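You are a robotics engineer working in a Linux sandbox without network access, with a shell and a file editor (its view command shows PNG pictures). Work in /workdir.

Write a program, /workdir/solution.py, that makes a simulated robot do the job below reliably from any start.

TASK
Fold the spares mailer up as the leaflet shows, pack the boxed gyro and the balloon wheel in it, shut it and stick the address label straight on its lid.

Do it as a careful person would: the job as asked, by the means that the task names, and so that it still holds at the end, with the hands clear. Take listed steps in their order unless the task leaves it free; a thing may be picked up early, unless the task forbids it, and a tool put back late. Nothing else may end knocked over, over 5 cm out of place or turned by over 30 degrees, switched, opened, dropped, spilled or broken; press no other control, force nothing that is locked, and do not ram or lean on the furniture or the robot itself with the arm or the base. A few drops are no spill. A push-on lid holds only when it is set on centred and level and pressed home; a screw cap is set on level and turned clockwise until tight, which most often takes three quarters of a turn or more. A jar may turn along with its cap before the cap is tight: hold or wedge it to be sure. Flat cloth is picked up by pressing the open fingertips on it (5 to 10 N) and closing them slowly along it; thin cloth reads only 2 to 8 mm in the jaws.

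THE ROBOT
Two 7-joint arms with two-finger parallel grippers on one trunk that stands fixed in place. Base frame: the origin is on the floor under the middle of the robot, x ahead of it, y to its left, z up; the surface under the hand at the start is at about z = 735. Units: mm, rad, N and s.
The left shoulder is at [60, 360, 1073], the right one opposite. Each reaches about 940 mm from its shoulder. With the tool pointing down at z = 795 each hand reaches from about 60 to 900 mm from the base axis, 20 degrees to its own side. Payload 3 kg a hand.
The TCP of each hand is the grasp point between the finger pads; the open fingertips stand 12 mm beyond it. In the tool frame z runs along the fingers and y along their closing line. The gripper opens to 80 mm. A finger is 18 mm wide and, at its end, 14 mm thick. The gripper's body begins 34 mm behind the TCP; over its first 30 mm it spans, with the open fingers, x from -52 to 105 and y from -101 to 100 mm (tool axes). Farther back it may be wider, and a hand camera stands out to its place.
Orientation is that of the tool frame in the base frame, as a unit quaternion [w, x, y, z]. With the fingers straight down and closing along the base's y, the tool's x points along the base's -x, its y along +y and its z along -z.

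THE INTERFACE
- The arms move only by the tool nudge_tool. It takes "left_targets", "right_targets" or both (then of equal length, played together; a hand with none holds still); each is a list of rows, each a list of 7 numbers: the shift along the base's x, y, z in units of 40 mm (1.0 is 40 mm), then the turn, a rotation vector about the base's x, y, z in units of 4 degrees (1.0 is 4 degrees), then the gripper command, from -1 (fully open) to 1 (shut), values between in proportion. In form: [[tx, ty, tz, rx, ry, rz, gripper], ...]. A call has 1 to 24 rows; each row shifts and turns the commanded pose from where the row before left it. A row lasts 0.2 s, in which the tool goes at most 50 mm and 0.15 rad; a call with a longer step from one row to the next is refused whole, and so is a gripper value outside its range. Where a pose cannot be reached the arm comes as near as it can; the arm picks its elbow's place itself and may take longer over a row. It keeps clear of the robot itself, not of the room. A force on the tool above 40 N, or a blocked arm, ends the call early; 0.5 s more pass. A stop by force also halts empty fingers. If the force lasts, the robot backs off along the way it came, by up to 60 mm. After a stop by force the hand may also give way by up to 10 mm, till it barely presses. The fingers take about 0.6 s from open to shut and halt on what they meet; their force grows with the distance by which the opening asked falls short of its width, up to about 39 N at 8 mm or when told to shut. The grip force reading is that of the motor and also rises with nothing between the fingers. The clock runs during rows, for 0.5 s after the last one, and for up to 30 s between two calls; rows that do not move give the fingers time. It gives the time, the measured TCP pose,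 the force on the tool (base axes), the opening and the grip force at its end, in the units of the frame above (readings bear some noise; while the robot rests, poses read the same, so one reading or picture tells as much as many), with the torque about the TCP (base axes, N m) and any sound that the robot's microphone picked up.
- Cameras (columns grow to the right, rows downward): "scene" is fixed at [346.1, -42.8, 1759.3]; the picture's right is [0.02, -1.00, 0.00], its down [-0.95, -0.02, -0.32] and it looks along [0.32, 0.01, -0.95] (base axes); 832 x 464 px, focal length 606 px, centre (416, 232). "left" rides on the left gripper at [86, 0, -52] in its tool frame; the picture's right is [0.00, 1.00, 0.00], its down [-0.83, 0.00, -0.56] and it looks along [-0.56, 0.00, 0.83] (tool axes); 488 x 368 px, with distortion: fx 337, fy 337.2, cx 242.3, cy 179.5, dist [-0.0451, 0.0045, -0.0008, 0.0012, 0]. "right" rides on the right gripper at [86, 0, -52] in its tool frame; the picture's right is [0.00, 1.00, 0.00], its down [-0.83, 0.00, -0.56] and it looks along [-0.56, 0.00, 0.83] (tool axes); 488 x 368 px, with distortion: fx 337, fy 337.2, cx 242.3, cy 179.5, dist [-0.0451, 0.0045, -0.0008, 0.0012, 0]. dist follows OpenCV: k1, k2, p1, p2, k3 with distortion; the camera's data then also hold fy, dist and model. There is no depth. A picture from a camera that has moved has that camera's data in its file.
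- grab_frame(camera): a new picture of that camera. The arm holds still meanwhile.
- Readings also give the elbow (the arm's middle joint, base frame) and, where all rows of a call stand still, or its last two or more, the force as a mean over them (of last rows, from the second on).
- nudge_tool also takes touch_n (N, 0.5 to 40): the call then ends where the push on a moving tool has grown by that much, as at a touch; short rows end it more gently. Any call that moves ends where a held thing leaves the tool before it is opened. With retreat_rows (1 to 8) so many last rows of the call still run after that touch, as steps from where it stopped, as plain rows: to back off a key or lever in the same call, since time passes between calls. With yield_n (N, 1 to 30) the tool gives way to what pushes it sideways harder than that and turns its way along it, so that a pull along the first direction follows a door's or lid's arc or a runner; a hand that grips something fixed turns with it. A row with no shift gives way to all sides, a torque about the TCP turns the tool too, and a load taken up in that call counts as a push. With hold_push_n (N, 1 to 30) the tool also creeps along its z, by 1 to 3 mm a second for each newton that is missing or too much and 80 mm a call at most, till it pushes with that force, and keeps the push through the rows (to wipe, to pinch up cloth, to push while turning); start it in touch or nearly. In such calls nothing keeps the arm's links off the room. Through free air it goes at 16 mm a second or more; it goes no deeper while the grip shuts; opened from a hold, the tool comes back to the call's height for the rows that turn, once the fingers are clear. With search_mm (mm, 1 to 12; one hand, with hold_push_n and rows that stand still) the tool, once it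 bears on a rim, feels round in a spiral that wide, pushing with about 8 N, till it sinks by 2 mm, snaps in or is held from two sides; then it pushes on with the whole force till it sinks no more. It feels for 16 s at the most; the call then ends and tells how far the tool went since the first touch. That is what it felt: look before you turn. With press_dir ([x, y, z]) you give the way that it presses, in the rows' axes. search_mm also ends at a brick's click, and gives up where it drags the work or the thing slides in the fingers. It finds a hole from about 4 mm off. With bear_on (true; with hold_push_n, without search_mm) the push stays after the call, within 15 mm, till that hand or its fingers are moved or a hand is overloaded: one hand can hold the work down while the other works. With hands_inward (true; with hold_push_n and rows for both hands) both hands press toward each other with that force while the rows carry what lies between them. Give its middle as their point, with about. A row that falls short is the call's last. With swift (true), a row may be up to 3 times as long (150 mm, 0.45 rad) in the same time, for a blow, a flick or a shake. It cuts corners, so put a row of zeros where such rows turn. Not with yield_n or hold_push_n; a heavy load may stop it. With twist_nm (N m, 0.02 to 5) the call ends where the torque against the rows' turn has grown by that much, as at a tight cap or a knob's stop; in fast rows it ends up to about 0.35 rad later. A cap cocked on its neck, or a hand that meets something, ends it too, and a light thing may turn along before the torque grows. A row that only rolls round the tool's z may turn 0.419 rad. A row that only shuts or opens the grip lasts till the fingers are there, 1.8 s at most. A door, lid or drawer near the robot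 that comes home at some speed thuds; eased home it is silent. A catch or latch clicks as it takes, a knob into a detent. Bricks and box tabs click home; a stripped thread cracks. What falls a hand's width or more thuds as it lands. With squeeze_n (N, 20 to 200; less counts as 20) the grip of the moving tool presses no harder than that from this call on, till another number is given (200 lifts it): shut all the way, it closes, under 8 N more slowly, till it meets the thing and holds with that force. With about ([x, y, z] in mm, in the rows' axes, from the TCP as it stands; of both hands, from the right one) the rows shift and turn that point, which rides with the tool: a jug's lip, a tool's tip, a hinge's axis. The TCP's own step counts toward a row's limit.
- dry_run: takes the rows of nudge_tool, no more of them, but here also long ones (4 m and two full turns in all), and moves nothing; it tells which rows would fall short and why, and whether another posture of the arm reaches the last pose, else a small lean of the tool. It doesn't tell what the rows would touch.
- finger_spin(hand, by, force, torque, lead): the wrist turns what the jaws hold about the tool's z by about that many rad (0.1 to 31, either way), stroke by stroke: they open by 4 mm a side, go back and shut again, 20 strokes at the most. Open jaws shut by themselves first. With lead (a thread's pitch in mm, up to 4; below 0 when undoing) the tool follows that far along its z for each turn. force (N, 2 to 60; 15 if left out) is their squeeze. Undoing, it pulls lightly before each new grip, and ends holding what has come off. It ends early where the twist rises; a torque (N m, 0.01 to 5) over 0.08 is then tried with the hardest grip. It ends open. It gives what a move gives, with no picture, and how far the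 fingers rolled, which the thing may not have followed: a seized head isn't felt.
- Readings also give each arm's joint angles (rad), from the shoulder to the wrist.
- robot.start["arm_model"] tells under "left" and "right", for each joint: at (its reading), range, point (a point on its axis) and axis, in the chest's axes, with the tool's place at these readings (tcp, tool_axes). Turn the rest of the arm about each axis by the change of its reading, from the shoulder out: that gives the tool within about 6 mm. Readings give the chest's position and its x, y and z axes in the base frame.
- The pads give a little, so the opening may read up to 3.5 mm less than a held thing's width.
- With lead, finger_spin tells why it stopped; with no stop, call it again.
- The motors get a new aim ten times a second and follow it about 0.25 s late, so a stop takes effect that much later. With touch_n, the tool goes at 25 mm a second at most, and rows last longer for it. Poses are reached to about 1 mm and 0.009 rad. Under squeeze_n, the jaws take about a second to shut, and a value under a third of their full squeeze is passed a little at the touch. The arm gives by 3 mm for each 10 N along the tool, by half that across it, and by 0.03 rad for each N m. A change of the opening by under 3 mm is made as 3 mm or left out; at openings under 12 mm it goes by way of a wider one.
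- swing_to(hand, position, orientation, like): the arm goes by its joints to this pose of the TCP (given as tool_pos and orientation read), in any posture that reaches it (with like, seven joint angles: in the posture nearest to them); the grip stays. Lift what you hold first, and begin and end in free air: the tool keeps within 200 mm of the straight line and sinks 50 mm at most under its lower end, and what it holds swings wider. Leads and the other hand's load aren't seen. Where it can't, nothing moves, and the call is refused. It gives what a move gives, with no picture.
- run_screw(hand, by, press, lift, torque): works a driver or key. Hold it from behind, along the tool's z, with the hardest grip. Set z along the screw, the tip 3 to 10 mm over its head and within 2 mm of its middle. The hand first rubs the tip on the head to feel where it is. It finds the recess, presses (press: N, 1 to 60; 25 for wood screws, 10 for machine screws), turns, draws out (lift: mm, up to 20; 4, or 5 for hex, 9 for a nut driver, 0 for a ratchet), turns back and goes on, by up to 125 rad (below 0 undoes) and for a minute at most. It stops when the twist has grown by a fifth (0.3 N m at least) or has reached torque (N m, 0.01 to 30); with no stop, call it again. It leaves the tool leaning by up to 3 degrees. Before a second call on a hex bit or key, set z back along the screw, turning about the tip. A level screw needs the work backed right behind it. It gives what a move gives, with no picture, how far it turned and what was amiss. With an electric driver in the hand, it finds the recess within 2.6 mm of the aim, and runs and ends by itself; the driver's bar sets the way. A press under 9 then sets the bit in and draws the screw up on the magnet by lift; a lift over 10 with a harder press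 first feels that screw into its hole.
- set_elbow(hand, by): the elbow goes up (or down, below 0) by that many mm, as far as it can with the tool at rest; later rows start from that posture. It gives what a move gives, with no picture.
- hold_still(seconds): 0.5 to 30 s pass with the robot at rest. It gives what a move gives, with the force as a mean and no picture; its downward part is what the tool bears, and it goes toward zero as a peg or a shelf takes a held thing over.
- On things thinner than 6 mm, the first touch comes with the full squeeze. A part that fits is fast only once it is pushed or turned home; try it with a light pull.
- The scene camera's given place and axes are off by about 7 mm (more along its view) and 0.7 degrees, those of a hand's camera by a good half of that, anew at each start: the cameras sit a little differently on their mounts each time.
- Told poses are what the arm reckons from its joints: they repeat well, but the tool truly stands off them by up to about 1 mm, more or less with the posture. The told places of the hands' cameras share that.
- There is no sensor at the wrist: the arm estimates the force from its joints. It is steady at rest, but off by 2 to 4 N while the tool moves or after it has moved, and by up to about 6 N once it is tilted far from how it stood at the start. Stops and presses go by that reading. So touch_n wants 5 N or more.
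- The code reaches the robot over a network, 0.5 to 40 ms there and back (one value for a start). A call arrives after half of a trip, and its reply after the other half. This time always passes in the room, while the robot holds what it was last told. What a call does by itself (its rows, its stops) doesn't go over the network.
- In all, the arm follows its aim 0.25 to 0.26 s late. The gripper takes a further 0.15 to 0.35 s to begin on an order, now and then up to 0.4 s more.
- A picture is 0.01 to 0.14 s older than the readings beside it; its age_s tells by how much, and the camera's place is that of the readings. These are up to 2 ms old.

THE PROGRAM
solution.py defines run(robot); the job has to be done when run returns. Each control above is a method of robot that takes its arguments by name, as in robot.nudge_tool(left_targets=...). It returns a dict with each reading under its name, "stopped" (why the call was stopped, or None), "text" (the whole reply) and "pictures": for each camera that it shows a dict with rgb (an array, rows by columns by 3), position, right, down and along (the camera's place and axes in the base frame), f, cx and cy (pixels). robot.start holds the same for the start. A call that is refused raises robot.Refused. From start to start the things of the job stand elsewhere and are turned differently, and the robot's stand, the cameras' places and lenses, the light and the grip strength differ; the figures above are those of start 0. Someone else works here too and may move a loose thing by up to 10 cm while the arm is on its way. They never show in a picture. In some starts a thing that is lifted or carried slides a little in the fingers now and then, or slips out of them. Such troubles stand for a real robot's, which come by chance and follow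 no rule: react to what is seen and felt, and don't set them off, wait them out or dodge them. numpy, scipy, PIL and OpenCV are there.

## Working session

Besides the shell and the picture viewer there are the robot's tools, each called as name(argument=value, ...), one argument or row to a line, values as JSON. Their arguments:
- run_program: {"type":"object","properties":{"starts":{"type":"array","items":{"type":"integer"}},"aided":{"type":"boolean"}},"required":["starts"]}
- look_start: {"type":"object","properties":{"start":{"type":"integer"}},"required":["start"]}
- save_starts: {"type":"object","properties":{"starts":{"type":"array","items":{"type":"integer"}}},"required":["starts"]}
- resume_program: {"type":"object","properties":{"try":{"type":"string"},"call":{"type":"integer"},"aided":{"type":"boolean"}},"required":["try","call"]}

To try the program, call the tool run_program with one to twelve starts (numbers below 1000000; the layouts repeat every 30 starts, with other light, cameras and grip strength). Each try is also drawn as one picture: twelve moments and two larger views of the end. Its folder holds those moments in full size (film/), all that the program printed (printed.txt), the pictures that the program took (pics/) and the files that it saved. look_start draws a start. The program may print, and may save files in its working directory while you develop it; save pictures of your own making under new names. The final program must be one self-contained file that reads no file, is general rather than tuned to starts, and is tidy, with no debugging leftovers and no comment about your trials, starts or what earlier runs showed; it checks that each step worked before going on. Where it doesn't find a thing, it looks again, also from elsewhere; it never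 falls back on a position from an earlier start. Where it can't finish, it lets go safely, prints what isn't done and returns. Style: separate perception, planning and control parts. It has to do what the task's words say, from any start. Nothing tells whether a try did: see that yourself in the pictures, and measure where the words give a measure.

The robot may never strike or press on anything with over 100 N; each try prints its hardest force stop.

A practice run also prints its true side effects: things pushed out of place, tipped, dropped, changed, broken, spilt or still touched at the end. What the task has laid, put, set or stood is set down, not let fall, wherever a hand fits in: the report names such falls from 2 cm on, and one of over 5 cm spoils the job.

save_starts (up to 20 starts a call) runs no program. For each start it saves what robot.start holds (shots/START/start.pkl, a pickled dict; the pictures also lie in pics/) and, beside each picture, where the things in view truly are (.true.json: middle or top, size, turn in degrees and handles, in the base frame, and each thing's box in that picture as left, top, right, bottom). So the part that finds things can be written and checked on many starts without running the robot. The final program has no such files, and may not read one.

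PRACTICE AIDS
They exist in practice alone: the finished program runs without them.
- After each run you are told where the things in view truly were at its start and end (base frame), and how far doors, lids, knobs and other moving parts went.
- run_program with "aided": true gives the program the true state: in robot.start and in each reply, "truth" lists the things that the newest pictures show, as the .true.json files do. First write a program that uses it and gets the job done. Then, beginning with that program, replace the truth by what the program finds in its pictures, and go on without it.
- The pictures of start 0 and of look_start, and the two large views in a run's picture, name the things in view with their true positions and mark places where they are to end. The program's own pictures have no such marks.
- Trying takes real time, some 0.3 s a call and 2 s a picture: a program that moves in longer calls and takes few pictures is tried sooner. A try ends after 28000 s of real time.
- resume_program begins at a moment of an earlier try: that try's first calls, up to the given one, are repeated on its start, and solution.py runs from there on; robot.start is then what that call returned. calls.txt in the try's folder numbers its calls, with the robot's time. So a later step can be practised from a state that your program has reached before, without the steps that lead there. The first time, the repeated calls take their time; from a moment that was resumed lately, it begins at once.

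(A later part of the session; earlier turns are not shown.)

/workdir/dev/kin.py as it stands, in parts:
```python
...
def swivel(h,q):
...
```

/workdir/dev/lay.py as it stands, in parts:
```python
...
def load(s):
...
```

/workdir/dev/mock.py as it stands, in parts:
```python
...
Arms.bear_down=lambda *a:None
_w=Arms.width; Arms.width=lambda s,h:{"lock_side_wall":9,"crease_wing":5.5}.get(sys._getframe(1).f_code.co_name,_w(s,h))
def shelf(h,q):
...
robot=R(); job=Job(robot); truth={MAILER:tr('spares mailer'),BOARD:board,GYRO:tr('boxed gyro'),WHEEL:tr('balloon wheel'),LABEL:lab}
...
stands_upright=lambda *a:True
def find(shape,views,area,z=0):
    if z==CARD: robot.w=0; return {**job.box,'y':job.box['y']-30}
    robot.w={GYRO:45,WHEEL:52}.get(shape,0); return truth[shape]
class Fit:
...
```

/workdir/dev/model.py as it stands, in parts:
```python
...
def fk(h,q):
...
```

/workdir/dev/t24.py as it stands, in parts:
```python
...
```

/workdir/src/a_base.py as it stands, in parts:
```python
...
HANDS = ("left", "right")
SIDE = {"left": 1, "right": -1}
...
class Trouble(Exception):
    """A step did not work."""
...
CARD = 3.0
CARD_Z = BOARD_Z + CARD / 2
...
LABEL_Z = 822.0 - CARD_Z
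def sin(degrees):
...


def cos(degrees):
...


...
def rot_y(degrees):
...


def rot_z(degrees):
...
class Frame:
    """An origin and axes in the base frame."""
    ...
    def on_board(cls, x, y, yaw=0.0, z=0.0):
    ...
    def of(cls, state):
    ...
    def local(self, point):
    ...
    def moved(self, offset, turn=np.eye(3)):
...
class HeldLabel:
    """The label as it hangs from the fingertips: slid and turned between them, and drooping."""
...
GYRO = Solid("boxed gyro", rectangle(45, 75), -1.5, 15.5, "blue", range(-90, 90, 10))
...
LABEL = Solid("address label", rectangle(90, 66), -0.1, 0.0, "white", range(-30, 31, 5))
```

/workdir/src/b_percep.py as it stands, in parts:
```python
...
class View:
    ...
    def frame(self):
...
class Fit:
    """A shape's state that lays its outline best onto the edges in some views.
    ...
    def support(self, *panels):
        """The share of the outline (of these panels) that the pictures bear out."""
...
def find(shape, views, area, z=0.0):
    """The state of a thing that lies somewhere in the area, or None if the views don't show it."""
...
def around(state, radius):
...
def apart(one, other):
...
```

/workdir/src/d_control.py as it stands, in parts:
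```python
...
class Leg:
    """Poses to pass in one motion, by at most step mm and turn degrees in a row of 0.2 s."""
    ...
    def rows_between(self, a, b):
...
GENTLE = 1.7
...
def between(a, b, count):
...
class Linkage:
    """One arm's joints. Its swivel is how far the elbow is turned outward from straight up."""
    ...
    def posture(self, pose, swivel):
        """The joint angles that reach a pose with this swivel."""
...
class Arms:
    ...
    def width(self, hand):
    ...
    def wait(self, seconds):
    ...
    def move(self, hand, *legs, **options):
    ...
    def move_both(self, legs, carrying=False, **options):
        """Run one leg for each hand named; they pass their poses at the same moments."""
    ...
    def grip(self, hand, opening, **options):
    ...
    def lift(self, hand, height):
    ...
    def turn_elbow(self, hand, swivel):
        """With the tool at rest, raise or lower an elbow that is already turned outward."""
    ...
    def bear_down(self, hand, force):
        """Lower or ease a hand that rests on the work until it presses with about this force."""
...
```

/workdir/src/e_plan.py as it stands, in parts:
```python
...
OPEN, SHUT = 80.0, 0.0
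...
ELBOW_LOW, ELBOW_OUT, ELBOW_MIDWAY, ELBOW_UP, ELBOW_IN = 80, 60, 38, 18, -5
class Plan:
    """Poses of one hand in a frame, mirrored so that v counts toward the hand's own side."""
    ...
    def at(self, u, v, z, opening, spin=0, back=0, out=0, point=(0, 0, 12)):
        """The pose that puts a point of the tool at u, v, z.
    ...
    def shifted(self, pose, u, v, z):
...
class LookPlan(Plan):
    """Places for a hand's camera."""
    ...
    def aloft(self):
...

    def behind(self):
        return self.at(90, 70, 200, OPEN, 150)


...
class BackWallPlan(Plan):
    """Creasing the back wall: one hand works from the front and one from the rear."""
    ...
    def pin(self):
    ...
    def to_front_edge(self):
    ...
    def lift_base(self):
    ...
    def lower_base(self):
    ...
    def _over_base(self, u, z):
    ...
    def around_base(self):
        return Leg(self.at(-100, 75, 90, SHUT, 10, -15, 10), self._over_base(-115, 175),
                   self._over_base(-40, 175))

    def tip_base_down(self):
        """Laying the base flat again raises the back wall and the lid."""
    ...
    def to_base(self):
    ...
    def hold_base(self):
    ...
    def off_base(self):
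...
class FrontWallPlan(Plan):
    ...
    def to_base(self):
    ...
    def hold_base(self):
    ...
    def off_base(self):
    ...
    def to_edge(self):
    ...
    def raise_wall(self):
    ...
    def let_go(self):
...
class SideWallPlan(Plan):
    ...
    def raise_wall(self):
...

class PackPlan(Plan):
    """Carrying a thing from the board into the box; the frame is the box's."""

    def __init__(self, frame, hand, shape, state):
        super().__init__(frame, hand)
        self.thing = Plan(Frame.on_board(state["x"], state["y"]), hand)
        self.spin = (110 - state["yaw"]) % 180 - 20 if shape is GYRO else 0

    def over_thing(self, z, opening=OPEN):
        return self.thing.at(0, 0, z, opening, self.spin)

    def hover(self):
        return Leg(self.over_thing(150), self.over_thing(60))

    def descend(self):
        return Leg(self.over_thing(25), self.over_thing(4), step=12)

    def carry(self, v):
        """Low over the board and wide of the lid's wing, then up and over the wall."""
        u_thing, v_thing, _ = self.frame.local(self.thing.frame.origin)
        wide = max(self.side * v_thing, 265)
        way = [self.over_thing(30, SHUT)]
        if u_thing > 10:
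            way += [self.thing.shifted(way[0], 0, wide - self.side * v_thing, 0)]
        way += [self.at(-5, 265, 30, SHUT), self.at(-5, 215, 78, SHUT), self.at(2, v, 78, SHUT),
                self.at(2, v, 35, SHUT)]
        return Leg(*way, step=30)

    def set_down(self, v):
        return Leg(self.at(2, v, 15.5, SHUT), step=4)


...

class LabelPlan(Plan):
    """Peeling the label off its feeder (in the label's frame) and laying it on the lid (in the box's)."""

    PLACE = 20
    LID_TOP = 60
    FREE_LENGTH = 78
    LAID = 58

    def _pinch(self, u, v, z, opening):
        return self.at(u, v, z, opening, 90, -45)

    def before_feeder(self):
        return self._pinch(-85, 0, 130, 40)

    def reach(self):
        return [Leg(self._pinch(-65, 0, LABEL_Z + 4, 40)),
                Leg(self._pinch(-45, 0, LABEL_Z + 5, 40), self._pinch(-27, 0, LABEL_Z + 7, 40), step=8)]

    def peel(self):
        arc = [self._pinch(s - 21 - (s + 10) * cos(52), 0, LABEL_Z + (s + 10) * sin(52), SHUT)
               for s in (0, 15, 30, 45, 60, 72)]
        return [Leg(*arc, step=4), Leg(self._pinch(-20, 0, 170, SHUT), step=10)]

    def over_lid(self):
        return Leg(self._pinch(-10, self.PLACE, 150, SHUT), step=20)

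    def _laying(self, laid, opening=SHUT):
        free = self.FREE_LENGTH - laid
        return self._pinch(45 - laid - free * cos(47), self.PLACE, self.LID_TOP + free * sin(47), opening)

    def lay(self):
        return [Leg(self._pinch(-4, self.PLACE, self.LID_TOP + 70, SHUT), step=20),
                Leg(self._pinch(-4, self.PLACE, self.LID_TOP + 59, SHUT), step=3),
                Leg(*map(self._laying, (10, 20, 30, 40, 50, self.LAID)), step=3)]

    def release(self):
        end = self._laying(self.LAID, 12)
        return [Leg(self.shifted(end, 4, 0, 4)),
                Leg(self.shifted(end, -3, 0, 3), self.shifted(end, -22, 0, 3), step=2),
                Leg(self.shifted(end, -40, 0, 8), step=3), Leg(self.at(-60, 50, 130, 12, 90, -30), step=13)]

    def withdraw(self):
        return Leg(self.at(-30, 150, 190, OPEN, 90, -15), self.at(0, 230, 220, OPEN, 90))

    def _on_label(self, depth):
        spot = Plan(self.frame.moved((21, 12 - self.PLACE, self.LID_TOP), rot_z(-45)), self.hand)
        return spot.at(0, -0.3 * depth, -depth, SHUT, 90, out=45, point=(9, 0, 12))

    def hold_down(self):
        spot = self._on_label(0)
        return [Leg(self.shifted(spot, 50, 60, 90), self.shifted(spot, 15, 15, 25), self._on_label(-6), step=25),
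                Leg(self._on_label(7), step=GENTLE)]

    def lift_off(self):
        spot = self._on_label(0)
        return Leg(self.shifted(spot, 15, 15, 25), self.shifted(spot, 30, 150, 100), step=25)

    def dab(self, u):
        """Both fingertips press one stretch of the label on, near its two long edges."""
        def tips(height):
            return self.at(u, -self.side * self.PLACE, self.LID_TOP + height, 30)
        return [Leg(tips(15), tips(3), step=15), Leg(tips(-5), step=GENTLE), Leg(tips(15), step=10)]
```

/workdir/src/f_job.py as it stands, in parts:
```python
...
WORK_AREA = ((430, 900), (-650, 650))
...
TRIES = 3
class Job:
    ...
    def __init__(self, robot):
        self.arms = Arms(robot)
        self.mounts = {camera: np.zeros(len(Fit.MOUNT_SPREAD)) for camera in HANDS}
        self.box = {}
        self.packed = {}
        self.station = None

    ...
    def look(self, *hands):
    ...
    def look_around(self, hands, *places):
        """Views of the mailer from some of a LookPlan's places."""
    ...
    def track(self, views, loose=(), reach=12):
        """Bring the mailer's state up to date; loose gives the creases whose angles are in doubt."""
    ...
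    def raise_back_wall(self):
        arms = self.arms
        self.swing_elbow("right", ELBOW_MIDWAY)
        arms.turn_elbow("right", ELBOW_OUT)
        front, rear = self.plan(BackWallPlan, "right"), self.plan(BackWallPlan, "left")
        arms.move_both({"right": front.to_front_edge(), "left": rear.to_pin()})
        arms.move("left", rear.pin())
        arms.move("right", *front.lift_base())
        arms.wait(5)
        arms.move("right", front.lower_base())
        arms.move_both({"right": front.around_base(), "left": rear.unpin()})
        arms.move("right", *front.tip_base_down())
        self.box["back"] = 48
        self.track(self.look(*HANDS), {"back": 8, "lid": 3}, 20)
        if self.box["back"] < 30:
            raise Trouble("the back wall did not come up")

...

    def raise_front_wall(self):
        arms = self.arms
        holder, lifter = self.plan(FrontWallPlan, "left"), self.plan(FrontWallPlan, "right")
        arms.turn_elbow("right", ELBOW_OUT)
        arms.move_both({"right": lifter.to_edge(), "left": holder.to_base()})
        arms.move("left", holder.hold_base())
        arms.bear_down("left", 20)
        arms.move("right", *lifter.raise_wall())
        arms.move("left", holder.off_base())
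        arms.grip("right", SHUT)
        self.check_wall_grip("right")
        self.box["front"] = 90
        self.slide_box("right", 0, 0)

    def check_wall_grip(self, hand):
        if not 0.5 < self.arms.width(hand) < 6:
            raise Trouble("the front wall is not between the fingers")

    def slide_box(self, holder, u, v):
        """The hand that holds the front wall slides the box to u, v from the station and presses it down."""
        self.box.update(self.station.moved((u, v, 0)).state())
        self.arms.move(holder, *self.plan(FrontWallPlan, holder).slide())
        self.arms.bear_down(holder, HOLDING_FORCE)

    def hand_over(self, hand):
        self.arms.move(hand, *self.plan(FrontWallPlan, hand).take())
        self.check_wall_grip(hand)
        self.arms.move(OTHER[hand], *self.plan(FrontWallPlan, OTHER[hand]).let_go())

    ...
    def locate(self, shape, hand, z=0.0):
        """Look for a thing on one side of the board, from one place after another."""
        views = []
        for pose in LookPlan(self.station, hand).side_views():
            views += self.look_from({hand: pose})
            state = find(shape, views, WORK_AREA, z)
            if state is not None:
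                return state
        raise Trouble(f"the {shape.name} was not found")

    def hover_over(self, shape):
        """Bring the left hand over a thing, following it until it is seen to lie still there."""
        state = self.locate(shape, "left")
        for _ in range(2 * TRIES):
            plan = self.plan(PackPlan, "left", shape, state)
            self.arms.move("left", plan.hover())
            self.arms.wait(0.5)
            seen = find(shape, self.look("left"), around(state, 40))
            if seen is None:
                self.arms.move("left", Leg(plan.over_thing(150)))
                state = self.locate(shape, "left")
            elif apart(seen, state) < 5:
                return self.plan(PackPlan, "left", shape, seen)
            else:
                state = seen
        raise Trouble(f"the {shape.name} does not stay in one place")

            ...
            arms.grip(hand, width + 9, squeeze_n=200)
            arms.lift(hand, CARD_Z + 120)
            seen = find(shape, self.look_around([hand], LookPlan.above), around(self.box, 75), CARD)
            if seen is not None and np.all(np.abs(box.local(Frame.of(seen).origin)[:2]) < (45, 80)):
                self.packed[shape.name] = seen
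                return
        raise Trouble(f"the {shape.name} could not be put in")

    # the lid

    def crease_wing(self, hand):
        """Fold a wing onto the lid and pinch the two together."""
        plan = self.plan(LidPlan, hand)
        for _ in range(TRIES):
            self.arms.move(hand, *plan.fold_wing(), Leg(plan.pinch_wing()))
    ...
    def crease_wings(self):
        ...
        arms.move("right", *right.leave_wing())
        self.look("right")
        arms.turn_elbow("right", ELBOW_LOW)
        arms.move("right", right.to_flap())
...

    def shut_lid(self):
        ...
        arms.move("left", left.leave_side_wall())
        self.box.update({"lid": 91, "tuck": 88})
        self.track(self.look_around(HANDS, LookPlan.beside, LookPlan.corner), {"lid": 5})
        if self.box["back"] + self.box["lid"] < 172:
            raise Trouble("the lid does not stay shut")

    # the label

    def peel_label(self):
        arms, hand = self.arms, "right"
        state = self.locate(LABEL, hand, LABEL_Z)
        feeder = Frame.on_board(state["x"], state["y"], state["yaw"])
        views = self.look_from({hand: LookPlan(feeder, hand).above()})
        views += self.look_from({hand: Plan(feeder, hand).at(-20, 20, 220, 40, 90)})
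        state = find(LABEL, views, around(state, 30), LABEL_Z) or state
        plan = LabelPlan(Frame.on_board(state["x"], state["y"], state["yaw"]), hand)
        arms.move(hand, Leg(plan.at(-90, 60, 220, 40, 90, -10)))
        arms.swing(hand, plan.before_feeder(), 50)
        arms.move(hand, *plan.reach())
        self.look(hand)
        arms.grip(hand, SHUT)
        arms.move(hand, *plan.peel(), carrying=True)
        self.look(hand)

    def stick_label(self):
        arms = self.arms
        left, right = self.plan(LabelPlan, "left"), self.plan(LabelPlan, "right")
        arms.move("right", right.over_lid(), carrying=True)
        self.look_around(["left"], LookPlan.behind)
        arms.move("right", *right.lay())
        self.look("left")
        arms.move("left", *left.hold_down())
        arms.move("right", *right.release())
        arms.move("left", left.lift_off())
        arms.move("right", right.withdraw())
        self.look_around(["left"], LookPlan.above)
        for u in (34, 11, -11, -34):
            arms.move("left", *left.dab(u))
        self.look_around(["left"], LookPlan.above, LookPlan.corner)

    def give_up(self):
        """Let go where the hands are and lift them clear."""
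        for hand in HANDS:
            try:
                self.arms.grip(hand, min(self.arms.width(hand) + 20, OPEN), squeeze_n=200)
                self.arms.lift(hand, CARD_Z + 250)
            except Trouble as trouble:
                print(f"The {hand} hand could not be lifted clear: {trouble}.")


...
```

View /workdir/tmp/a.png

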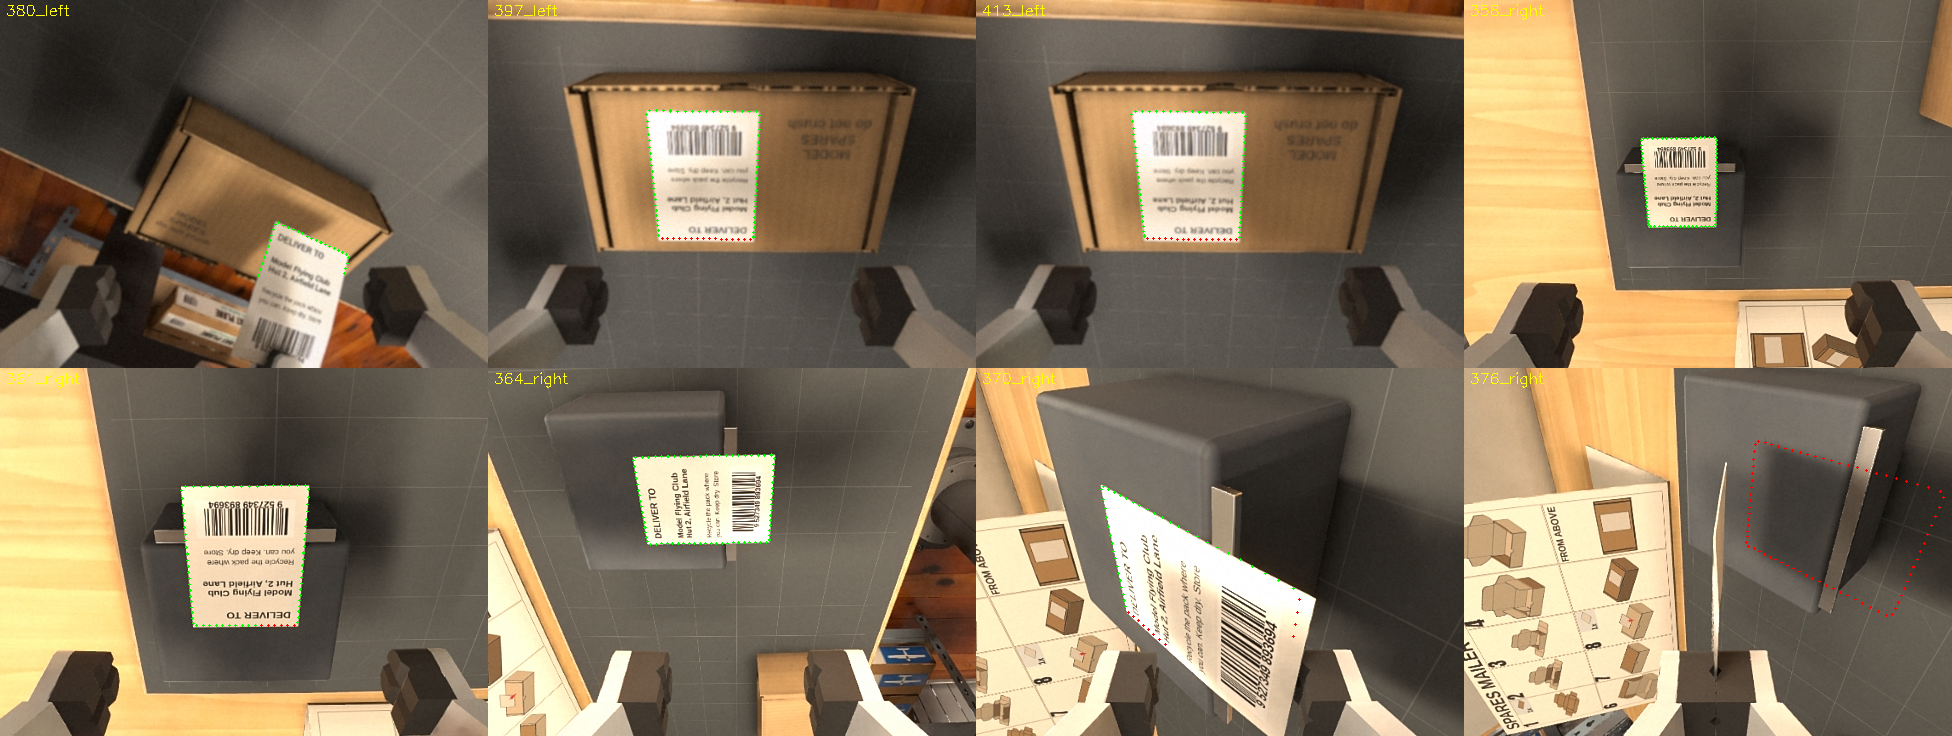

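```bash
cd /workdir && python3 - <<'E'
p='src/e_plan.py'; s=open(p).read()
old=s[s.index("class PackPlan(Plan):"):s.index("    def descend(self):")]
new='''class PackPlan(Plan):
    """Carrying a thing from the board into the box; the frame is the box's."""

    def __init__(self, frame, hand, shape, state):
        super().__init__(frame, hand)
        self.thing = Plan(Frame.on_board(state["x"], state["y"]), hand)
        self.u, self.v, _ = self.frame.local(self.thing.frame.origin) * (1, self.side, 1)
        if shape is GYRO:
            self.spin = (110 - state["yaw"]) % 180 - 20
        else:
            self.spin = 0 if self.v > 220 else 90

    def over_thing(self, z, opening=OPEN):
        return self.thing.at(0, 0, z, opening, self.spin)

    def hover(self):
        return Leg(self.over_thing(150), self.over_thing(60))

'''
s=s.replace(old,new)
old=s[s.index("        u_thing, v_thing, _ = self.frame.local"):s.index("    def set_down(self, v):")]
new='''        lifted = self.over_thing(30, SHUT)
        return Leg(lifted, self.shifted(lifted, 0, max(265 - self.v, 0), 0), self.at(-5, 265, 30, SHUT),
                   self.at(-5, 215, 78, SHUT), self.at(2, v, 78, SHUT), self.at(2, v, 35, SHUT), step=30)

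'''
s=s.replace(old,new)
old=s[s.index("class LabelPlan(Plan):"):s.index("    def _on_label(self, depth):")]
new='''class LabelPlan(Plan):
    """Peeling the label off its feeder (in the label's frame) and laying it on the lid (in the box's).

    held tells how the label has slid and turned between the fingers, which the hand makes up for.
    """

    PLACE = 20
    LID_TOP = 60
    LAID = 58
    OVER_LID = (-10, PLACE, 150)
    HELD_TRUE = {"along": 0.0, "across": 0.0, "turn": 0.0, "droop": 6.0}

    def __init__(self, frame, hand, held=HELD_TRUE):
        super().__init__(frame, hand)
        self.held = held

    def tips(self, u, v, z):
        """The frame between the fingertips, with x along the label and z across its face."""
        slanted = self.frame.moved((u, self.side * v, z), rot_y(45) @ rot_z(-self.held["turn"]))
        return slanted.moved((-self.held["along"], -self.held["across"], 0))

    def _pinch(self, u, v, z, opening):
        return Plan(self.tips(u, v, z), self.hand).at(0, 0, 0, opening, 90, -90)

    def hover(self):
        return Leg(self.at(-20, 20, 200, 40, 90))

    def approach(self):
        return Leg(self.at(-60, 30, 190, 40, 90, -15), self._pinch(-85, 0, 130, 40),
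                   self._pinch(-65, 0, LABEL_Z + 4, 40))

    def reach(self):
        return Leg(self._pinch(-45, 0, LABEL_Z + 5, 40), self._pinch(-27, 0, LABEL_Z + 7, 40), step=8)

    def peel(self):
        arc = [self._pinch(s - 21 - (s + 10) * cos(52), 0, LABEL_Z + (s + 10) * sin(52), SHUT)
               for s in (0, 15, 30, 45, 60, 72)]
        return [Leg(*arc, step=4), Leg(self._pinch(-20, 0, 170, SHUT), step=10)]

    def over_lid(self):
        return Leg(self._pinch(*self.OVER_LID, SHUT), step=20)

    def _laying(self, laid, opening=SHUT):
        free = HeldLabel.OVERHANG - laid
        return self._pinch(45 - laid - free * cos(47), self.PLACE, self.LID_TOP + free * sin(47), opening)

    def lay(self):
        return [Leg(self._pinch(-4, self.PLACE, self.LID_TOP + 70, SHUT), step=20),
                Leg(self._pinch(-4, self.PLACE, self.LID_TOP + 59, SHUT), step=3),
                Leg(*map(self._laying, (10, 20, 30, 40, 50, self.LAID)), step=3)]

    def release(self):
        end = self._laying(self.LAID, 12)
        return [Leg(self.shifted(end, 4, 0, 4)),
                Leg(self.shifted(end, -3, 0, 3), self.shifted(end, -22, 0, 3), step=2),
                Leg(self.shifted(end, -40, 0, 8), step=3), Leg(self.at(-60, 50, 130, 12, 90, -30), step=13)]

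    def withdraw(self):
        return Leg(self.at(-30, 150, 190, OPEN, 90, -15), self.at(0, 230, 220, OPEN, 90))

'''
s=s.replace(old,new)
old=s[s.index("    def dab(self, u):"):]
new='''    def dab(self, u):
        """Both fingertips press one stretch of the label on; the frame is the laid label's."""
        def tips(height):
            return self.at(u, 0, self.LID_TOP + height, 30)
        return [Leg(tips(15), tips(3), step=15), Leg(tips(-5), step=GENTLE), Leg(tips(15), step=10)]
'''
s=s.replace(old,new)
open(p,'w').write(s)

p='src/f_job.py'; s=open(p).read()
old=s[s.index("    def hover_over(self, shape):"):s.index("    # the lid")]
new='''    def hover_over(self, shape, hand, plan_for, z=0.0):
        """Bring a hand over a thing, following it until it is seen to lie still there; returns its state."""
        state = self.locate(shape, hand, z)
        for _ in range(2 * TRIES):
            self.arms.move(hand, plan_for(state).hover())
            self.arms.wait(0.5)
            seen = find(shape, self.look(hand), around(state, 40), z)
            if seen is None:
                self.arms.lift(hand, CARD_Z + 160)
                state = self.locate(shape, hand, z)
            elif apart(seen, state) < 5:
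                return seen
            else:
                state = seen
        raise Trouble(f"the {shape.name} does not stay in one place")

    def pack(self, shape, width):
        arms, hand, box = self.arms, "left", Frame.of(self.box)
        taken = [box.local(Frame.of(state).origin)[1] for state in self.packed]
        v = 38 if taken and taken[0] < 0 else -36

        def plan_for(state):
            return self.plan(PackPlan, hand, shape, state)

        for _ in range(TRIES + 1):
            plan = plan_for(self.hover_over(shape, hand, plan_for))
            arms.move(hand, plan.descend(), touch_n=15)
            arms.grip(hand, SHUT, squeeze_n=40)
            arms.wait(0.5)
            if abs(arms.width(hand) - width) < 6:
                with suppress(Slipped):
                    arms.move(hand, plan.carry(v), carrying=True)
                    arms.move(hand, plan.set_down(v), touch_n=12)
            arms.grip(hand, max(arms.width(hand), width) + 11, squeeze_n=200)
            arms.lift(hand, CARD_Z + 120)
            for place in (LookPlan.above, LookPlan.above_aslant):
                seen = find(shape, self.look_around([hand], place), around(self.box, 75), CARD)
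                if seen is not None and np.all(np.abs(box.local(Frame.of(seen).origin)[:2]) < (45, 80)):
                    self.packed.append(seen)
                    return
        raise Trouble(f"the {shape.name} could not be put in")

'''
s=s.replace(old,new)
s=s.replace("self.packed = {}","self.packed = []")
s=s.replace('''        """Look for a thing on one side of the board, from one place after another."""
        views = []
''','''        """Look for a thing on the hand's side of the box, from one place after another."""
        views, beside = [], self.box["y"] + SIDE[hand] * np.array([110, 620])
''').replace("state = find(shape, views, WORK_AREA, z)","state = find(shape, views, (WORK_AREA[0], sorted(beside)), z)")
old=s[s.index("    def peel_label(self):"):s.index("    def give_up(self):")]
new='''    def peel_label(self):
        arms, hand = self.arms, "right"

        def plan_for(state):
            return LabelPlan(Frame.of({**state, "z": 0}), hand)

        for _ in range(TRIES):
            state = self.hover_over(LABEL, hand, plan_for, LABEL_Z)
            plan = plan_for(state)
            arms.turn_elbow(hand, ELBOW_OUT)
            arms.move(hand, plan.approach())
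            arms.wait(0.5)
            seen = find(LABEL, self.look(hand), around(state, 20), LABEL_Z)
            if seen is not None and apart(seen, state) < 7:
                arms.move(hand, plan.reach())
                arms.grip(hand, SHUT)
                arms.move(hand, *plan.peel())
                if find(LABEL, self.look(hand), around(state, 20), LABEL_Z) is None:
                    return
            arms.lift(hand, CARD_Z + 190)
        raise Trouble("the label does not come off its feeder")

    def label_in_hand(self):
        """How the label sits between the right hand's fingers, as the left hand's camera shows it."""
        plan, views = self.plan(LabelPlan, "right"), []
        self.arms.move("right", plan.over_lid())
        for place in (LookPlan.behind, LookPlan.behind_aslant):
            views += self.look_around(["left"], place)
            fit = Fit(HeldLabel(plan.tips(*plan.OVER_LID)), plan.HELD_TRUE,
                      {"along": 8, "across": 8, "turn": 8, "droop": 4}, views, 20)
            if fit.support() > 0.6:
                return fit.state
        raise Trouble("the label is not between the fingers")

    def label_on_lid(self):
        box = Frame.of(self.box)
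        guess = {**box.moved((0, -LabelPlan.PLACE, 0)).state(), "z": LabelPlan.LID_TOP - 2}
        views = []
        for place in (LookPlan.above, LookPlan.above_aslant):
            views += self.look_around(["left"], place)
            fit = Fit(LABEL, guess, {"x": 10, "y": 10, "yaw": 8}, views, 20)
            if fit.support() > 0.5:
                return fit.state
        raise Trouble("the label does not lie on the lid")

    def stick_label(self):
        """The left hand holds the laid part down while the glued end is drawn off the right one's finger."""
        arms = self.arms
        left, right = self.plan(LabelPlan, "left"), self.plan(LabelPlan, "right", self.label_in_hand())
        arms.move("right", *right.lay())
        arms.move("left", *left.hold_down())
        arms.move("right", *right.release())
        arms.move("left", left.lift_off())
        arms.move("right", right.withdraw())
        laid = LabelPlan(Frame.of({**self.label_on_lid(), "z": 0}), "left")
        for u in (34, 11, -11, -34):
            arms.move("left", *laid.dab(u))
        yaw = self.label_on_lid()["yaw"]
        self.check_lid()
        if abs(yaw - self.box["yaw"]) > 5:
            raise Trouble("the label lies askew")

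'''
s=s.replace(old,new)
s=s.replace('''        self.box.update({"lid": 91, "tuck": 88})
        self.track(self.look_around(HANDS, LookPlan.beside, LookPlan.corner), {"lid": 5})
''','''        self.box.update({"lid": 91, "tuck": 88})
        self.check_lid()

    def check_lid(self):
        self.track(self.look_around(HANDS, LookPlan.corner, LookPlan.beside), {"lid": 5})
''')
open(p,'w').write(s)
p='src/e_plan.py'; s=open(p).read()
s=s.replace('''    def behind(self):
        return self.at(90, 70, 200, OPEN, 150)
''','''    def above_aslant(self):
        return self.at(-15, 25, 185, OPEN, 35, 8)

    def behind(self):
        return self.at(90, 70, 200, OPEN, 150)

    def behind_aslant(self):
        return self.at(60, 100, 190, OPEN, 120)
''')
open(p,'w').write(s)
E
cd dev && python3 t24.py
```

```text
 2.68/0.9/0.9/46 2.71/0.8/1.3/34 2.69/0.8/1.6/36
 2.66/0.9/1.8/37 2.65/0.9/1.8/37 2.65/0.9/1.7/36 2.66/0.9/1.7/35 2.67/0.9/1.7/34 2.68/0.9/1.7/33 2.69/0.8/1.7/32 2.69/0.8/1.7/29
 2.70/0.6/1.6/27 2.68/0.5/1.5/26 2.64/0.4/1.5/28 2.59/0.3/1.4/30 2.55/0.2/1.3/32 2.49/0.2/1.1/34
 2.43/0.2/1.0/38 2.34/0.2/0.9/42
 2.43/0.2/1.0/37 2.49/0.2/1.1/33 2.54/0.2/1.3/29 2.58/0.2/1.4/27 2.63/0.3/1.5/24 2.65/0.4/1.5/24
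 2.74/0.2/1.5/24 2.81/0.8/1.1/28 2.63/0.7/1.0/22
 2.52/0.6/0.9/19 2.54/0.5/0.9/18 2.59/0.5/1.0/17 2.61/0.4/1.1/17 2.61/0.4/1.2/18 2.60/0.4/1.3/18 2.56/0.4/1.4/19
 2.56/0.3/1.6/14 2.74/0.7/1.3/18

 2.57/0.9/1.0/46 2.58/0.9/1.4/37 2.55/0.9/1.6/37
 2.53/1.0/1.8/37 2.51/0.9/1.8/36 2.52/0.9/1.8/36 2.52/0.9/1.8/35 2.53/0.9/1.8/34 2.54/0.9/1.7/34 2.55/0.9/1.7/33 2.56/0.9/1.7/31
 2.58/0.7/1.6/29 2.57/0.6/1.6/28 2.54/0.5/1.6/29 2.50/0.4/1.5/31 2.45/0.3/1.5/33 2.40/0.3/1.4/35
 2.33/0.3/1.3/38 2.24/0.3/1.2/42
 2.33/0.3/1.3/38 2.40/0.3/1.4/35 2.45/0.3/1.5/32 2.50/0.4/1.5/30 2.54/0.5/1.6/28 2.56/0.5/1.6/27
 2.63/0.4/1.6/30 2.65/0.8/1.4/30 2.48/0.8/1.2/29
 2.36/0.8/1.2/30 2.38/0.7/1.2/29 2.42/0.7/1.3/28 2.45/0.6/1.3/28 2.45/0.6/1.4/28 2.45/0.6/1.5/28 2.42/0.5/1.5/29
 2.42/0.5/1.7/24 2.59/0.8/1.4/32

 2.26/1.0/1.2/50 2.24/1.1/1.5/45 2.19/1.1/1.6/43
 2.18/1.1/1.8/40 2.17/1.1/1.8/40 2.18/1.1/1.7/40 2.18/1.1/1.7/40 2.19/1.1/1.7/39 2.20/1.1/1.7/39 2.21/1.1/1.7/39 2.21/1.1/1.7/38
 2.25/1.0/1.7/37 2.26/0.8/1.7/37 2.26/0.7/1.7/37 2.24/0.6/1.7/38 2.21/0.6/1.6/39 2.16/0.5/1.6/41
 2.10/0.5/1.5/43 2.01/0.4/1.5/46
 2.10/0.5/1.5/43 2.16/0.5/1.6/41 2.21/0.6/1.6/39 2.24/0.6/1.7/38 2.26/0.7/1.7/37 2.26/0.8/1.7/37
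 2.35/0.7/1.7/40 2.32/1.0/1.6/41 2.10/1.1/1.5/44
 1.99/1.0/1.4/45 2.01/1.0/1.5/44 2.05/1.0/1.5/44 2.08/0.9/1.6/44 2.09/0.9/1.6/44 2.09/0.9/1.6/44 2.08/0.8/1.7/44
 2.07/0.9/1.8/40 2.30/1.0/1.6/45
```

```bash
cd /workdir/dev && cat > t24.py <<'E'
from kin import *
start=pickle.load(open('/workdir/shots/0/start.pkl','rb')); L=Linkage(start,'right')
def follow(h,q,P):
    for k in range(8):
        p,Q,ax,pt=md.fk(h,q); e=np.r_[(P.position-p)/1000,Rotation.from_matrix(P.axes@Q.T).as_rotvec()]
        if np.abs(e).max()<1e-4: break
        J=np.r_[np.cross(ax,p-pt).T/1000,ax.T]; q=q+J.T@np.linalg.solve(J@J.T+1e-5*np.eye(6),e)
    return q
s0,s1=[int(a) for a in sys.argv[1:3]]
for x,y in ((527,-145),(540,-100),(530,96))[:int(sys.argv[3])]:
    F=Frame.on_board(x,y); P=BackWallPlan(F,'right'); a=LookPlan(F,'right').aloft(); q=L.posture(a,s0); out=[]
    for i,leg in enumerate([P.to_front_edge(),*P.lift_base(),P.lower_base(),P.around_base(),*P.tip_base_down(),P.to_base(),P.off_base()]):
        o=''
        if i==1 and s1: q=L.posture(a,s1)
        if i==8: q=L.posture(a,60)
        for b in leg.poses:
            m=0;m7=-9;m2=0
            for p in between(a,b,leg.rows_between(a,b)): q=follow('right',q,p); m=max(m,q[3]); m7=max(m7,q[6]); m2=max(m2,q[1])
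            a=b; o+=' %.2f/%.1f/%.2f/%.1f/%d'%(m,q[5],m7,m2,swivel('right',q)[0])
        print(o)
    print()
E
python3 t24.py 80 0 1; python3 t24.py 60 55 3; grep -n "raise_back\|crease_back" ../runs/063_start3/log.txt | cut -c1-200 | head -30
```

```text
 2.66/1.3/0.97/1.3/72 2.71/1.3/1.30/1.2/65 2.71/1.3/1.42/1.2/64
 2.71/1.3/1.55/1.2/63 2.70/1.3/1.54/1.2/63 2.70/1.3/1.52/1.1/63 2.71/1.3/1.51/1.1/63 2.72/1.3/1.50/1.1/62 2.73/1.3/1.49/1.1/62 2.73/1.3/1.48/1.1/62 2.74/1.3/1.46/1.1/61
 2.75/1.2/1.37/1.1/63 2.74/1.1/1.30/1.2/66 2.70/1.0/1.23/1.2/68 2.65/0.9/1.16/1.3/72 2.59/0.9/1.09/1.3/73 2.52/0.8/1.04/1.3/75
 2.45/0.8/0.99/1.4/77 2.34/0.8/0.93/1.4/79
 2.44/0.8/0.99/1.4/76 2.52/0.8/1.04/1.3/74 2.59/0.9/1.09/1.3/73 2.65/0.9/1.17/1.3/71 2.70/1.0/1.24/1.2/68 2.72/1.0/1.27/1.2/66
 2.77/1.0/1.25/1.2/70 2.76/1.3/1.34/1.2/65 2.56/1.3/1.29/1.1/65
 2.44/1.2/1.24/1.1/65 2.46/1.2/1.28/1.1/65 2.51/1.2/1.33/1.1/64 2.55/1.1/1.37/1.1/64 2.56/1.1/1.41/1.2/64 2.56/1.1/1.44/1.2/64 2.55/1.1/1.46/1.2/64
 2.57/1.1/1.58/1.2/63 2.63/1.3/1.36/1.1/64
 2.62/0.9/1.71/1.0/50 2.44/0.9/1.75/1.0/51
 2.55/0.8/1.69/1.0/49 2.64/1.1/1.38/0.9/54

 2.68/0.9/0.85/1.0/46 2.71/0.8/1.33/0.7/34 2.69/0.8/1.57/0.7/36
 2.69/1.2/1.63/1.0/54 2.68/1.1/1.62/1.0/54 2.68/1.1/1.60/1.0/53 2.69/1.1/1.59/1.0/53 2.70/1.1/1.58/1.0/53 2.71/1.1/1.57/1.0/52 2.72/1.1/1.55/0.9/52 2.72/1.1/1.53/0.9/51
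 2.73/1.0/1.44/0.9/52 2.72/0.9/1.37/1.0/54 2.68/0.8/1.30/1.0/57 2.63/0.7/1.22/1.1/60 2.57/0.7/1.14/1.1/61 2.51/0.7/1.08/1.1/63
 2.44/0.6/1.02/1.2/65 2.33/0.6/0.95/1.2/67
 2.44/0.6/1.02/1.2/65 2.51/0.6/1.08/1.1/63 2.57/0.7/1.15/1.1/61 2.63/0.7/1.23/1.0/59 2.68/0.8/1.31/1.0/56 2.70/0.8/1.34/1.0/54
 2.76/0.8/1.30/1.0/57 2.76/1.1/1.28/1.0/53 2.58/1.1/1.23/0.9/53
 2.45/1.0/1.19/0.9/52 2.47/1.0/1.24/0.9/51 2.52/0.9/1.29/0.9/51 2.55/0.9/1.35/0.9/50 2.56/0.9/1.40/0.9/50 2.56/0.9/1.45/0.9/50 2.54/0.8/1.48/1.0/51
 2.55/0.8/1.62/0.9/48 2.64/1.1/1.38/0.9/54
 2.62/0.9/1.71/1.0/50 2.44/0.9/1.75/1.0/51
 2.55/0.8/1.69/1.0/49 2.64/1.1/1.38/0.9/54

 2.59/0.9/0.94/1.0/46 2.62/0.9/1.36/0.7/37 2.59/0.9/1.58/0.8/37
 2.59/1.2/1.67/1.0/53 2.58/1.2/1.65/1.0/53 2.59/1.2/1.63/1.0/53 2.59/1.2/1.62/1.0/52 2.60/1.2/1.62/1.0/52 2.61/1.1/1.60/1.0/52 2.62/1.1/1.59/1.0/51 2.62/1.1/1.57/0.9/50
 2.64/1.0/1.50/0.9/51 2.63/0.9/1.44/1.0/53 2.60/0.8/1.38/1.0/56 2.55/0.8/1.32/1.1/59 2.50/0.7/1.24/1.1/61 2.43/0.7/1.18/1.1/63
 2.36/0.6/1.12/1.2/65 2.26/0.6/1.05/1.2/67
 2.36/0.6/1.12/1.2/64 2.43/0.7/1.18/1.1/62 2.50/0.7/1.24/1.1/60 2.55/0.7/1.32/1.0/59 2.60/0.8/1.38/1.0/56 2.61/0.9/1.42/1.0/54
 2.68/0.8/1.39/1.0/58 2.66/1.1/1.36/1.0/54 2.47/1.1/1.31/0.9/55
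 2.35/1.1/1.26/1.0/54 2.37/1.0/1.30/1.0/54 2.42/1.0/1.36/1.0/53 2.45/1.0/1.41/1.0/53 2.47/0.9/1.46/1.0/53 2.46/0.9/1.50/1.0/53 2.45/0.9/1.53/1.0/53
 2.46/0.9/1.65/1.0/51 2.56/1.2/1.43/1.0/56
 2.54/0.9/1.73/1.0/50 2.34/0.9/1.77/1.0/51
 2.46/0.9/1.72/1.0/49 2.56/1.1/1.43/1.0/55

 2.26/1.0/1.25/1.0/50 2.24/1.1/1.50/0.9/45 2.19/1.1/1.63/0.9/43
 2.19/1.2/1.76/1.1/51 2.18/1.2/1.75/1.1/51 2.18/1.2/1.73/1.1/51 2.19/1.2/1.72/1.1/51 2.20/1.2/1.72/1.1/51 2.20/1.2/1.71/1.0/50 2.21/1.2/1.69/1.0/50 2.21/1.2/1.68/1.0/50
 2.25/1.1/1.66/1.0/50 2.27/1.0/1.65/1.0/51 2.27/1.0/1.64/1.0/52 2.25/0.9/1.62/1.0/54 2.22/0.8/1.57/1.0/56 2.17/0.8/1.53/1.1/57
 2.11/0.7/1.49/1.1/59 2.02/0.7/1.42/1.2/61
 2.11/0.7/1.49/1.1/59 2.17/0.8/1.53/1.1/57 2.22/0.8/1.57/1.0/55 2.25/0.9/1.62/1.0/54 2.27/1.0/1.64/1.0/52 2.27/1.0/1.65/1.0/51
 2.35/0.9/1.69/1.0/56 2.31/1.2/1.65/1.0/56 2.08/1.2/1.55/1.0/57
 1.97/1.2/1.47/1.1/58 1.99/1.2/1.52/1.1/58 2.04/1.1/1.56/1.1/57 2.07/1.1/1.61/1.1/57 2.08/1.1/1.65/1.1/57 2.08/1.0/1.68/1.1/57 2.07/1.0/1.70/1.2/57
 2.06/1.0/1.78/1.1/53 2.28/1.2/1.61/1.0/59
 2.25/1.0/1.81/1.1/51 1.93/1.0/1.84/1.1/51
 2.06/1.0/1.81/1.1/51 2.28/1.2/1.61/1.0/57

26:30 t35 raise_back_wall:2 r 531,-143,748 y-1 t0   | l[0,-3,1] w80 r[0,0,-1] w80 s-0  
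27:31 t40 raise_back_wall:2 r 531,-143,748 y-1 t0   | l[1,-2,-1] w80 r[-1,-1,-1] w80 s39  
28:32 t41 raise_back_wall:3 r 531,-143,748 y-1 t0   | l[0,-2,0] w80 r[0,-1,0] w80 s59  
29:33 t46 raise_back_wall:5 lr 531,-143,748 y-1 t0   | l[0,0,0] w0 s28 r[0,0,0] w0 s-2 q6=0.10  
```

```bash
cd /workdir && python3 - <<'E'
p='src/e_plan.py'; s=open(p).read()
s=s.replace('''Leg(self.at(-100, 75, 90, SHUT, 10, -15, 10), self._over_base(-115, 175),
                   self._over_base(-40, 175))''','''Leg(self.at(-97, 65, 97, SHUT, 10, -15), self._over_base(-108, 172), self._over_base(-40, 175))''')
open(p,'w').write(s)
p='src/f_job.py'; s=open(p).read()
s=s.replace('''        arms.move("left", rear.pin())
''','''        arms.turn_elbow("right", ELBOW_OUT)
        arms.move("left", rear.pin())
''')
old=s[s.index("    def raise_front_wall(self):"):s.index("    def slide_box(self")]
new='''    def raise_front_wall(self):
        arms = self.arms
        for _ in range(TRIES):
            holder, lifter = self.plan(FrontWallPlan, "left"), self.plan(FrontWallPlan, "right")
            arms.turn_elbow("right", ELBOW_OUT)
            arms.move_both({"right": lifter.to_edge(), "left": holder.to_base()})
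            arms.move("left", holder.hold_base())
            arms.bear_down("left", 20)
            with suppress(Blocked):
                arms.move("right", *lifter.raise_wall())
            arms.move("left", holder.off_base())
            arms.grip("right", SHUT)
            if self.pinches_card("right"):
                self.box["front"] = 90
                self.slide_box("right", 0, 0)
                return
            arms.move("right", *lifter.let_go())
            self.track(self.look_around(HANDS, LookPlan.corner), {"front": 20, "lid": 5})
        raise Trouble("the front wall does not come up")

    def pinches_card(self, hand):
        return 0.5 < self.arms.width(hand) < 4.5

'''
s=s.replace(old,new)
s=s.replace('''        self.check_wall_grip(hand)
''','''        if not self.pinches_card(hand):
            raise Trouble("the front wall is not between the fingers")
''')
s=s.replace('''        self.track(self.look_around(HANDS, LookPlan.corner, LookPlan.beside), {"lid": 5})

    # the contents''','''        views = self.look_around(HANDS, LookPlan.corner, LookPlan.beside)
        self.track(views, {"lid": 5})
        for hand in HANDS:
            if not stands_upright(self.box, f"{hand} outer", views):
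                raise Trouble(f"the {hand} wall has sprung open")

    # the contents''')
s=s.replace('''        self.look("right")
''','').replace('''        self.look("left")
''','')
open(p,'w').write(s)
p='dev/mock.py'; s=open(p).read()
s=s.replace('''    robot.w={GYRO:45''','''    if shape is LABEL and robot.P['right'].opening<1: return None
    robot.w={GYRO:45''').replace('''"crease_wing":5.5}''','''"crease_wing":5.5,"pinches_card":2}''')
open(p,'w').write(s)
E
grep -h "raise_front_wall\|hold_for" runs/063_start*/log.txt | grep -o "[lr]\[[-0-9,]*\] w[0-9] " | cut -d' ' -f2 | sort | uniq -c; python3 - <<'E'
import pickle,glob
for f in glob.glob('/workdir/runs/06[134]*/dev.pkl'):
    D=pickle.load(open(f,'rb')); print(f[14:25],sorted({round(c[h+'_gripper_width'],1) for c in D['calls'] for h in ('left','right') if c[h+'_gripper_width']<8}))
E
for s in 3 19 22; do python3 dev/mock.py $s c | grep -v "^ *$" > tmp/mock$s.txt & done; wait; cat tmp/mock3.txt; grep "near\|TROUBLE\|label\|back wall\|Error" tmp/mock19.txt tmp/mock22.txt
```

```text
     15 w2
     23 w3
061_start19 [0.0, 2.5, 2.6, 2.8]
064_start0/ [0.0, 0.4, 2.5, 5.4, 5.8]
061_start22 [0.0, 2.6]
063_start3/ [0.0]
061_start0/ [0.0]
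063_start19 [0.0, 2.8]
063_start22 [0.0, 2.6]
063_start0/ [0.0, 2.2, 2.5, 2.9, 5.4, 5.8, 6.1]
061_start3/ [0.0]
finding the things       t= 10  | l q6  0.78 sw  -0..  6 lim 0.79(4) shelf   18 | r q6  0.67 sw  -2..  1 lim 0.60(4) 
placing the blank        t= 25  | l q6  0.53 sw  -6..  3 lim 0.06(7) shelf   58 | r q6  0.35 sw  -2..  1 lim 0.47(7) 
raising the back wall    t= 62  | l q6  0.77 sw   3.. 37 lim 0.40(2) shelf   57 | r q6  0.68 sw  -1.. 74 lim 0.30(4) 
creasing the back wall   t= 97  | l q6  0.88 sw   8.. 35 lim 0.53(2) shelf   33 | r q6  0.85 sw  50.. 59 lim 0.32(7) 
raising the front wall   t=114  | l q6  0.54 sw   4.. 10 lim 0.82(4) shelf   35 | r q6  0.87 sw  51.. 60 lim 0.35(4) 
taking it in the left hand t=121  | l q6  0.64 sw  10.. 20 lim 0.82(4) shelf   53 | r q6  0.98 sw  56.. 57 lim 0.47(4) 
folding the right ears   t=173  |                                                 | r q6  0.67 sw  48.. 81 lim 0.19(2) 
locking the right wall   t=202  |                                                 | r q6  0.69 sw  49.. 65 lim 0.50(2) 
taking it in the right hand t=212  | l q6  0.64 sw  11.. 20 lim 0.73(4) shelf   31 | r q6  1.04 sw  57.. 61 lim 0.47(4) 
folding the left ears    t=265  | l q6  0.28 sw  14.. 42 lim 0.54(7) shelf   29 |                                                
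locking the left wall    t=296  | l q6  0.41 sw  13.. 28 lim 0.60(2) shelf   45 |                                                
letting go of the tray   t=311  | l q6  0.73 sw  -4.. 16 lim 0.81(4) shelf   59 | r q6  1.04 sw  54.. 63 lim 0.48(4) 
packing the gyro         t=333  | l q6  0.42 sw -15.. -2 lim 0.74(4) shelf   48 |                                                
packing the wheel        t=350  | l q6  0.39 sw -14.. -5 lim 0.72(4) shelf   58 |                                                
creasing the wings       t=403  | l q6  0.64 sw -12..  4 lim 0.80(4) shelf   58 | r q6  0.84 sw  18.. 75 lim 0.33(2) 
shutting the lid         t=437  | l q6  0.40 sw  -5..  3 lim 0.71(4) shelf   58 | r q6  0.88 sw  50.. 61 lim 0.52(4) 
   near peel_label 14 [(1.5, 'tip+', 'label')]
   near peel_label 15 [(-2.9, 'tip+', 'label')]
   near peel_label 16 [(-2.0, 'tip+', 'label')]
peeling the label        t=457  |                                                 | r q6  0.62 sw  45.. 75 lim 0.33(2) 
sticking the label on    t=512  | l q6  0.74 sw -18..  4 lim 0.80(2) shelf   60 | r q6  0.68 sw  71.. 78 lim 0.26(4) 
tmp/mock19.txt:raising the back wall    t= 62  | l q6  0.65 sw   2.. 34 lim 0.66(4) shelf   60 | r q6  0.74 sw  -0.. 68 lim 0.29(7) 
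tmp/mock19.txt:creasing the back wall   t= 97  | l q6  0.77 sw   3.. 33 lim 0.72(2) shelf   60 | r q6  1.07 sw  57.. 63 lim 0.24(7) 
tmp/mock19.txt:   near peel_label 14 [(1.6, 'tip+', 'label')]
tmp/mock19.txt:   near peel_label 15 [(-2.9, 'tip+', 'label')]
tmp/mock19.txt:   near peel_label 16 [(-2.0, 'tip+', 'label')]
tmp/mock19.txt:peeling the label        t=464  |                                                 | r q6  0.79 sw  43.. 61 lim 0.40(5) 
tmp/mock19.txt:sticking the label on    t=520  | l q6  0.60 sw   9.. 52 lim 0.00(1) shelf   60 | r q6  0.83 sw  53.. 71 lim 0.54(2) 
tmp/mock22.txt:raising the back wall    t= 56  | l q6  0.69 sw   3.. 33 lim 0.63(2) shelf   60 | r q6  0.72 sw  -1.. 71 lim 0.33(7) 
tmp/mock22.txt:creasing the back wall   t= 91  | l q6  0.77 sw   4.. 31 lim 0.69(2) shelf   60 | r q6  1.01 sw  56.. 62 lim 0.24(7) 
tmp/mock22.txt:   near peel_label 14 [(1.5, 'tip+', 'label')]
tmp/mock22.txt:   near peel_label 15 [(-2.9, 'tip+', 'label')]
tmp/mock22.txt:   near peel_label 16 [(-2.0, 'tip+', 'label')]
tmp/mock22.txt:peeling the label        t=454  |                                                 | r q6  0.74 sw  44.. 68 lim 0.33(5) 
tmp/mock22.txt:sticking the label on    t=510  | l q6  0.58 sw -13.. -1 lim 0.60(4) shelf   60 | r q6  0.78 sw  64.. 77 lim 0.44(2) 
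```

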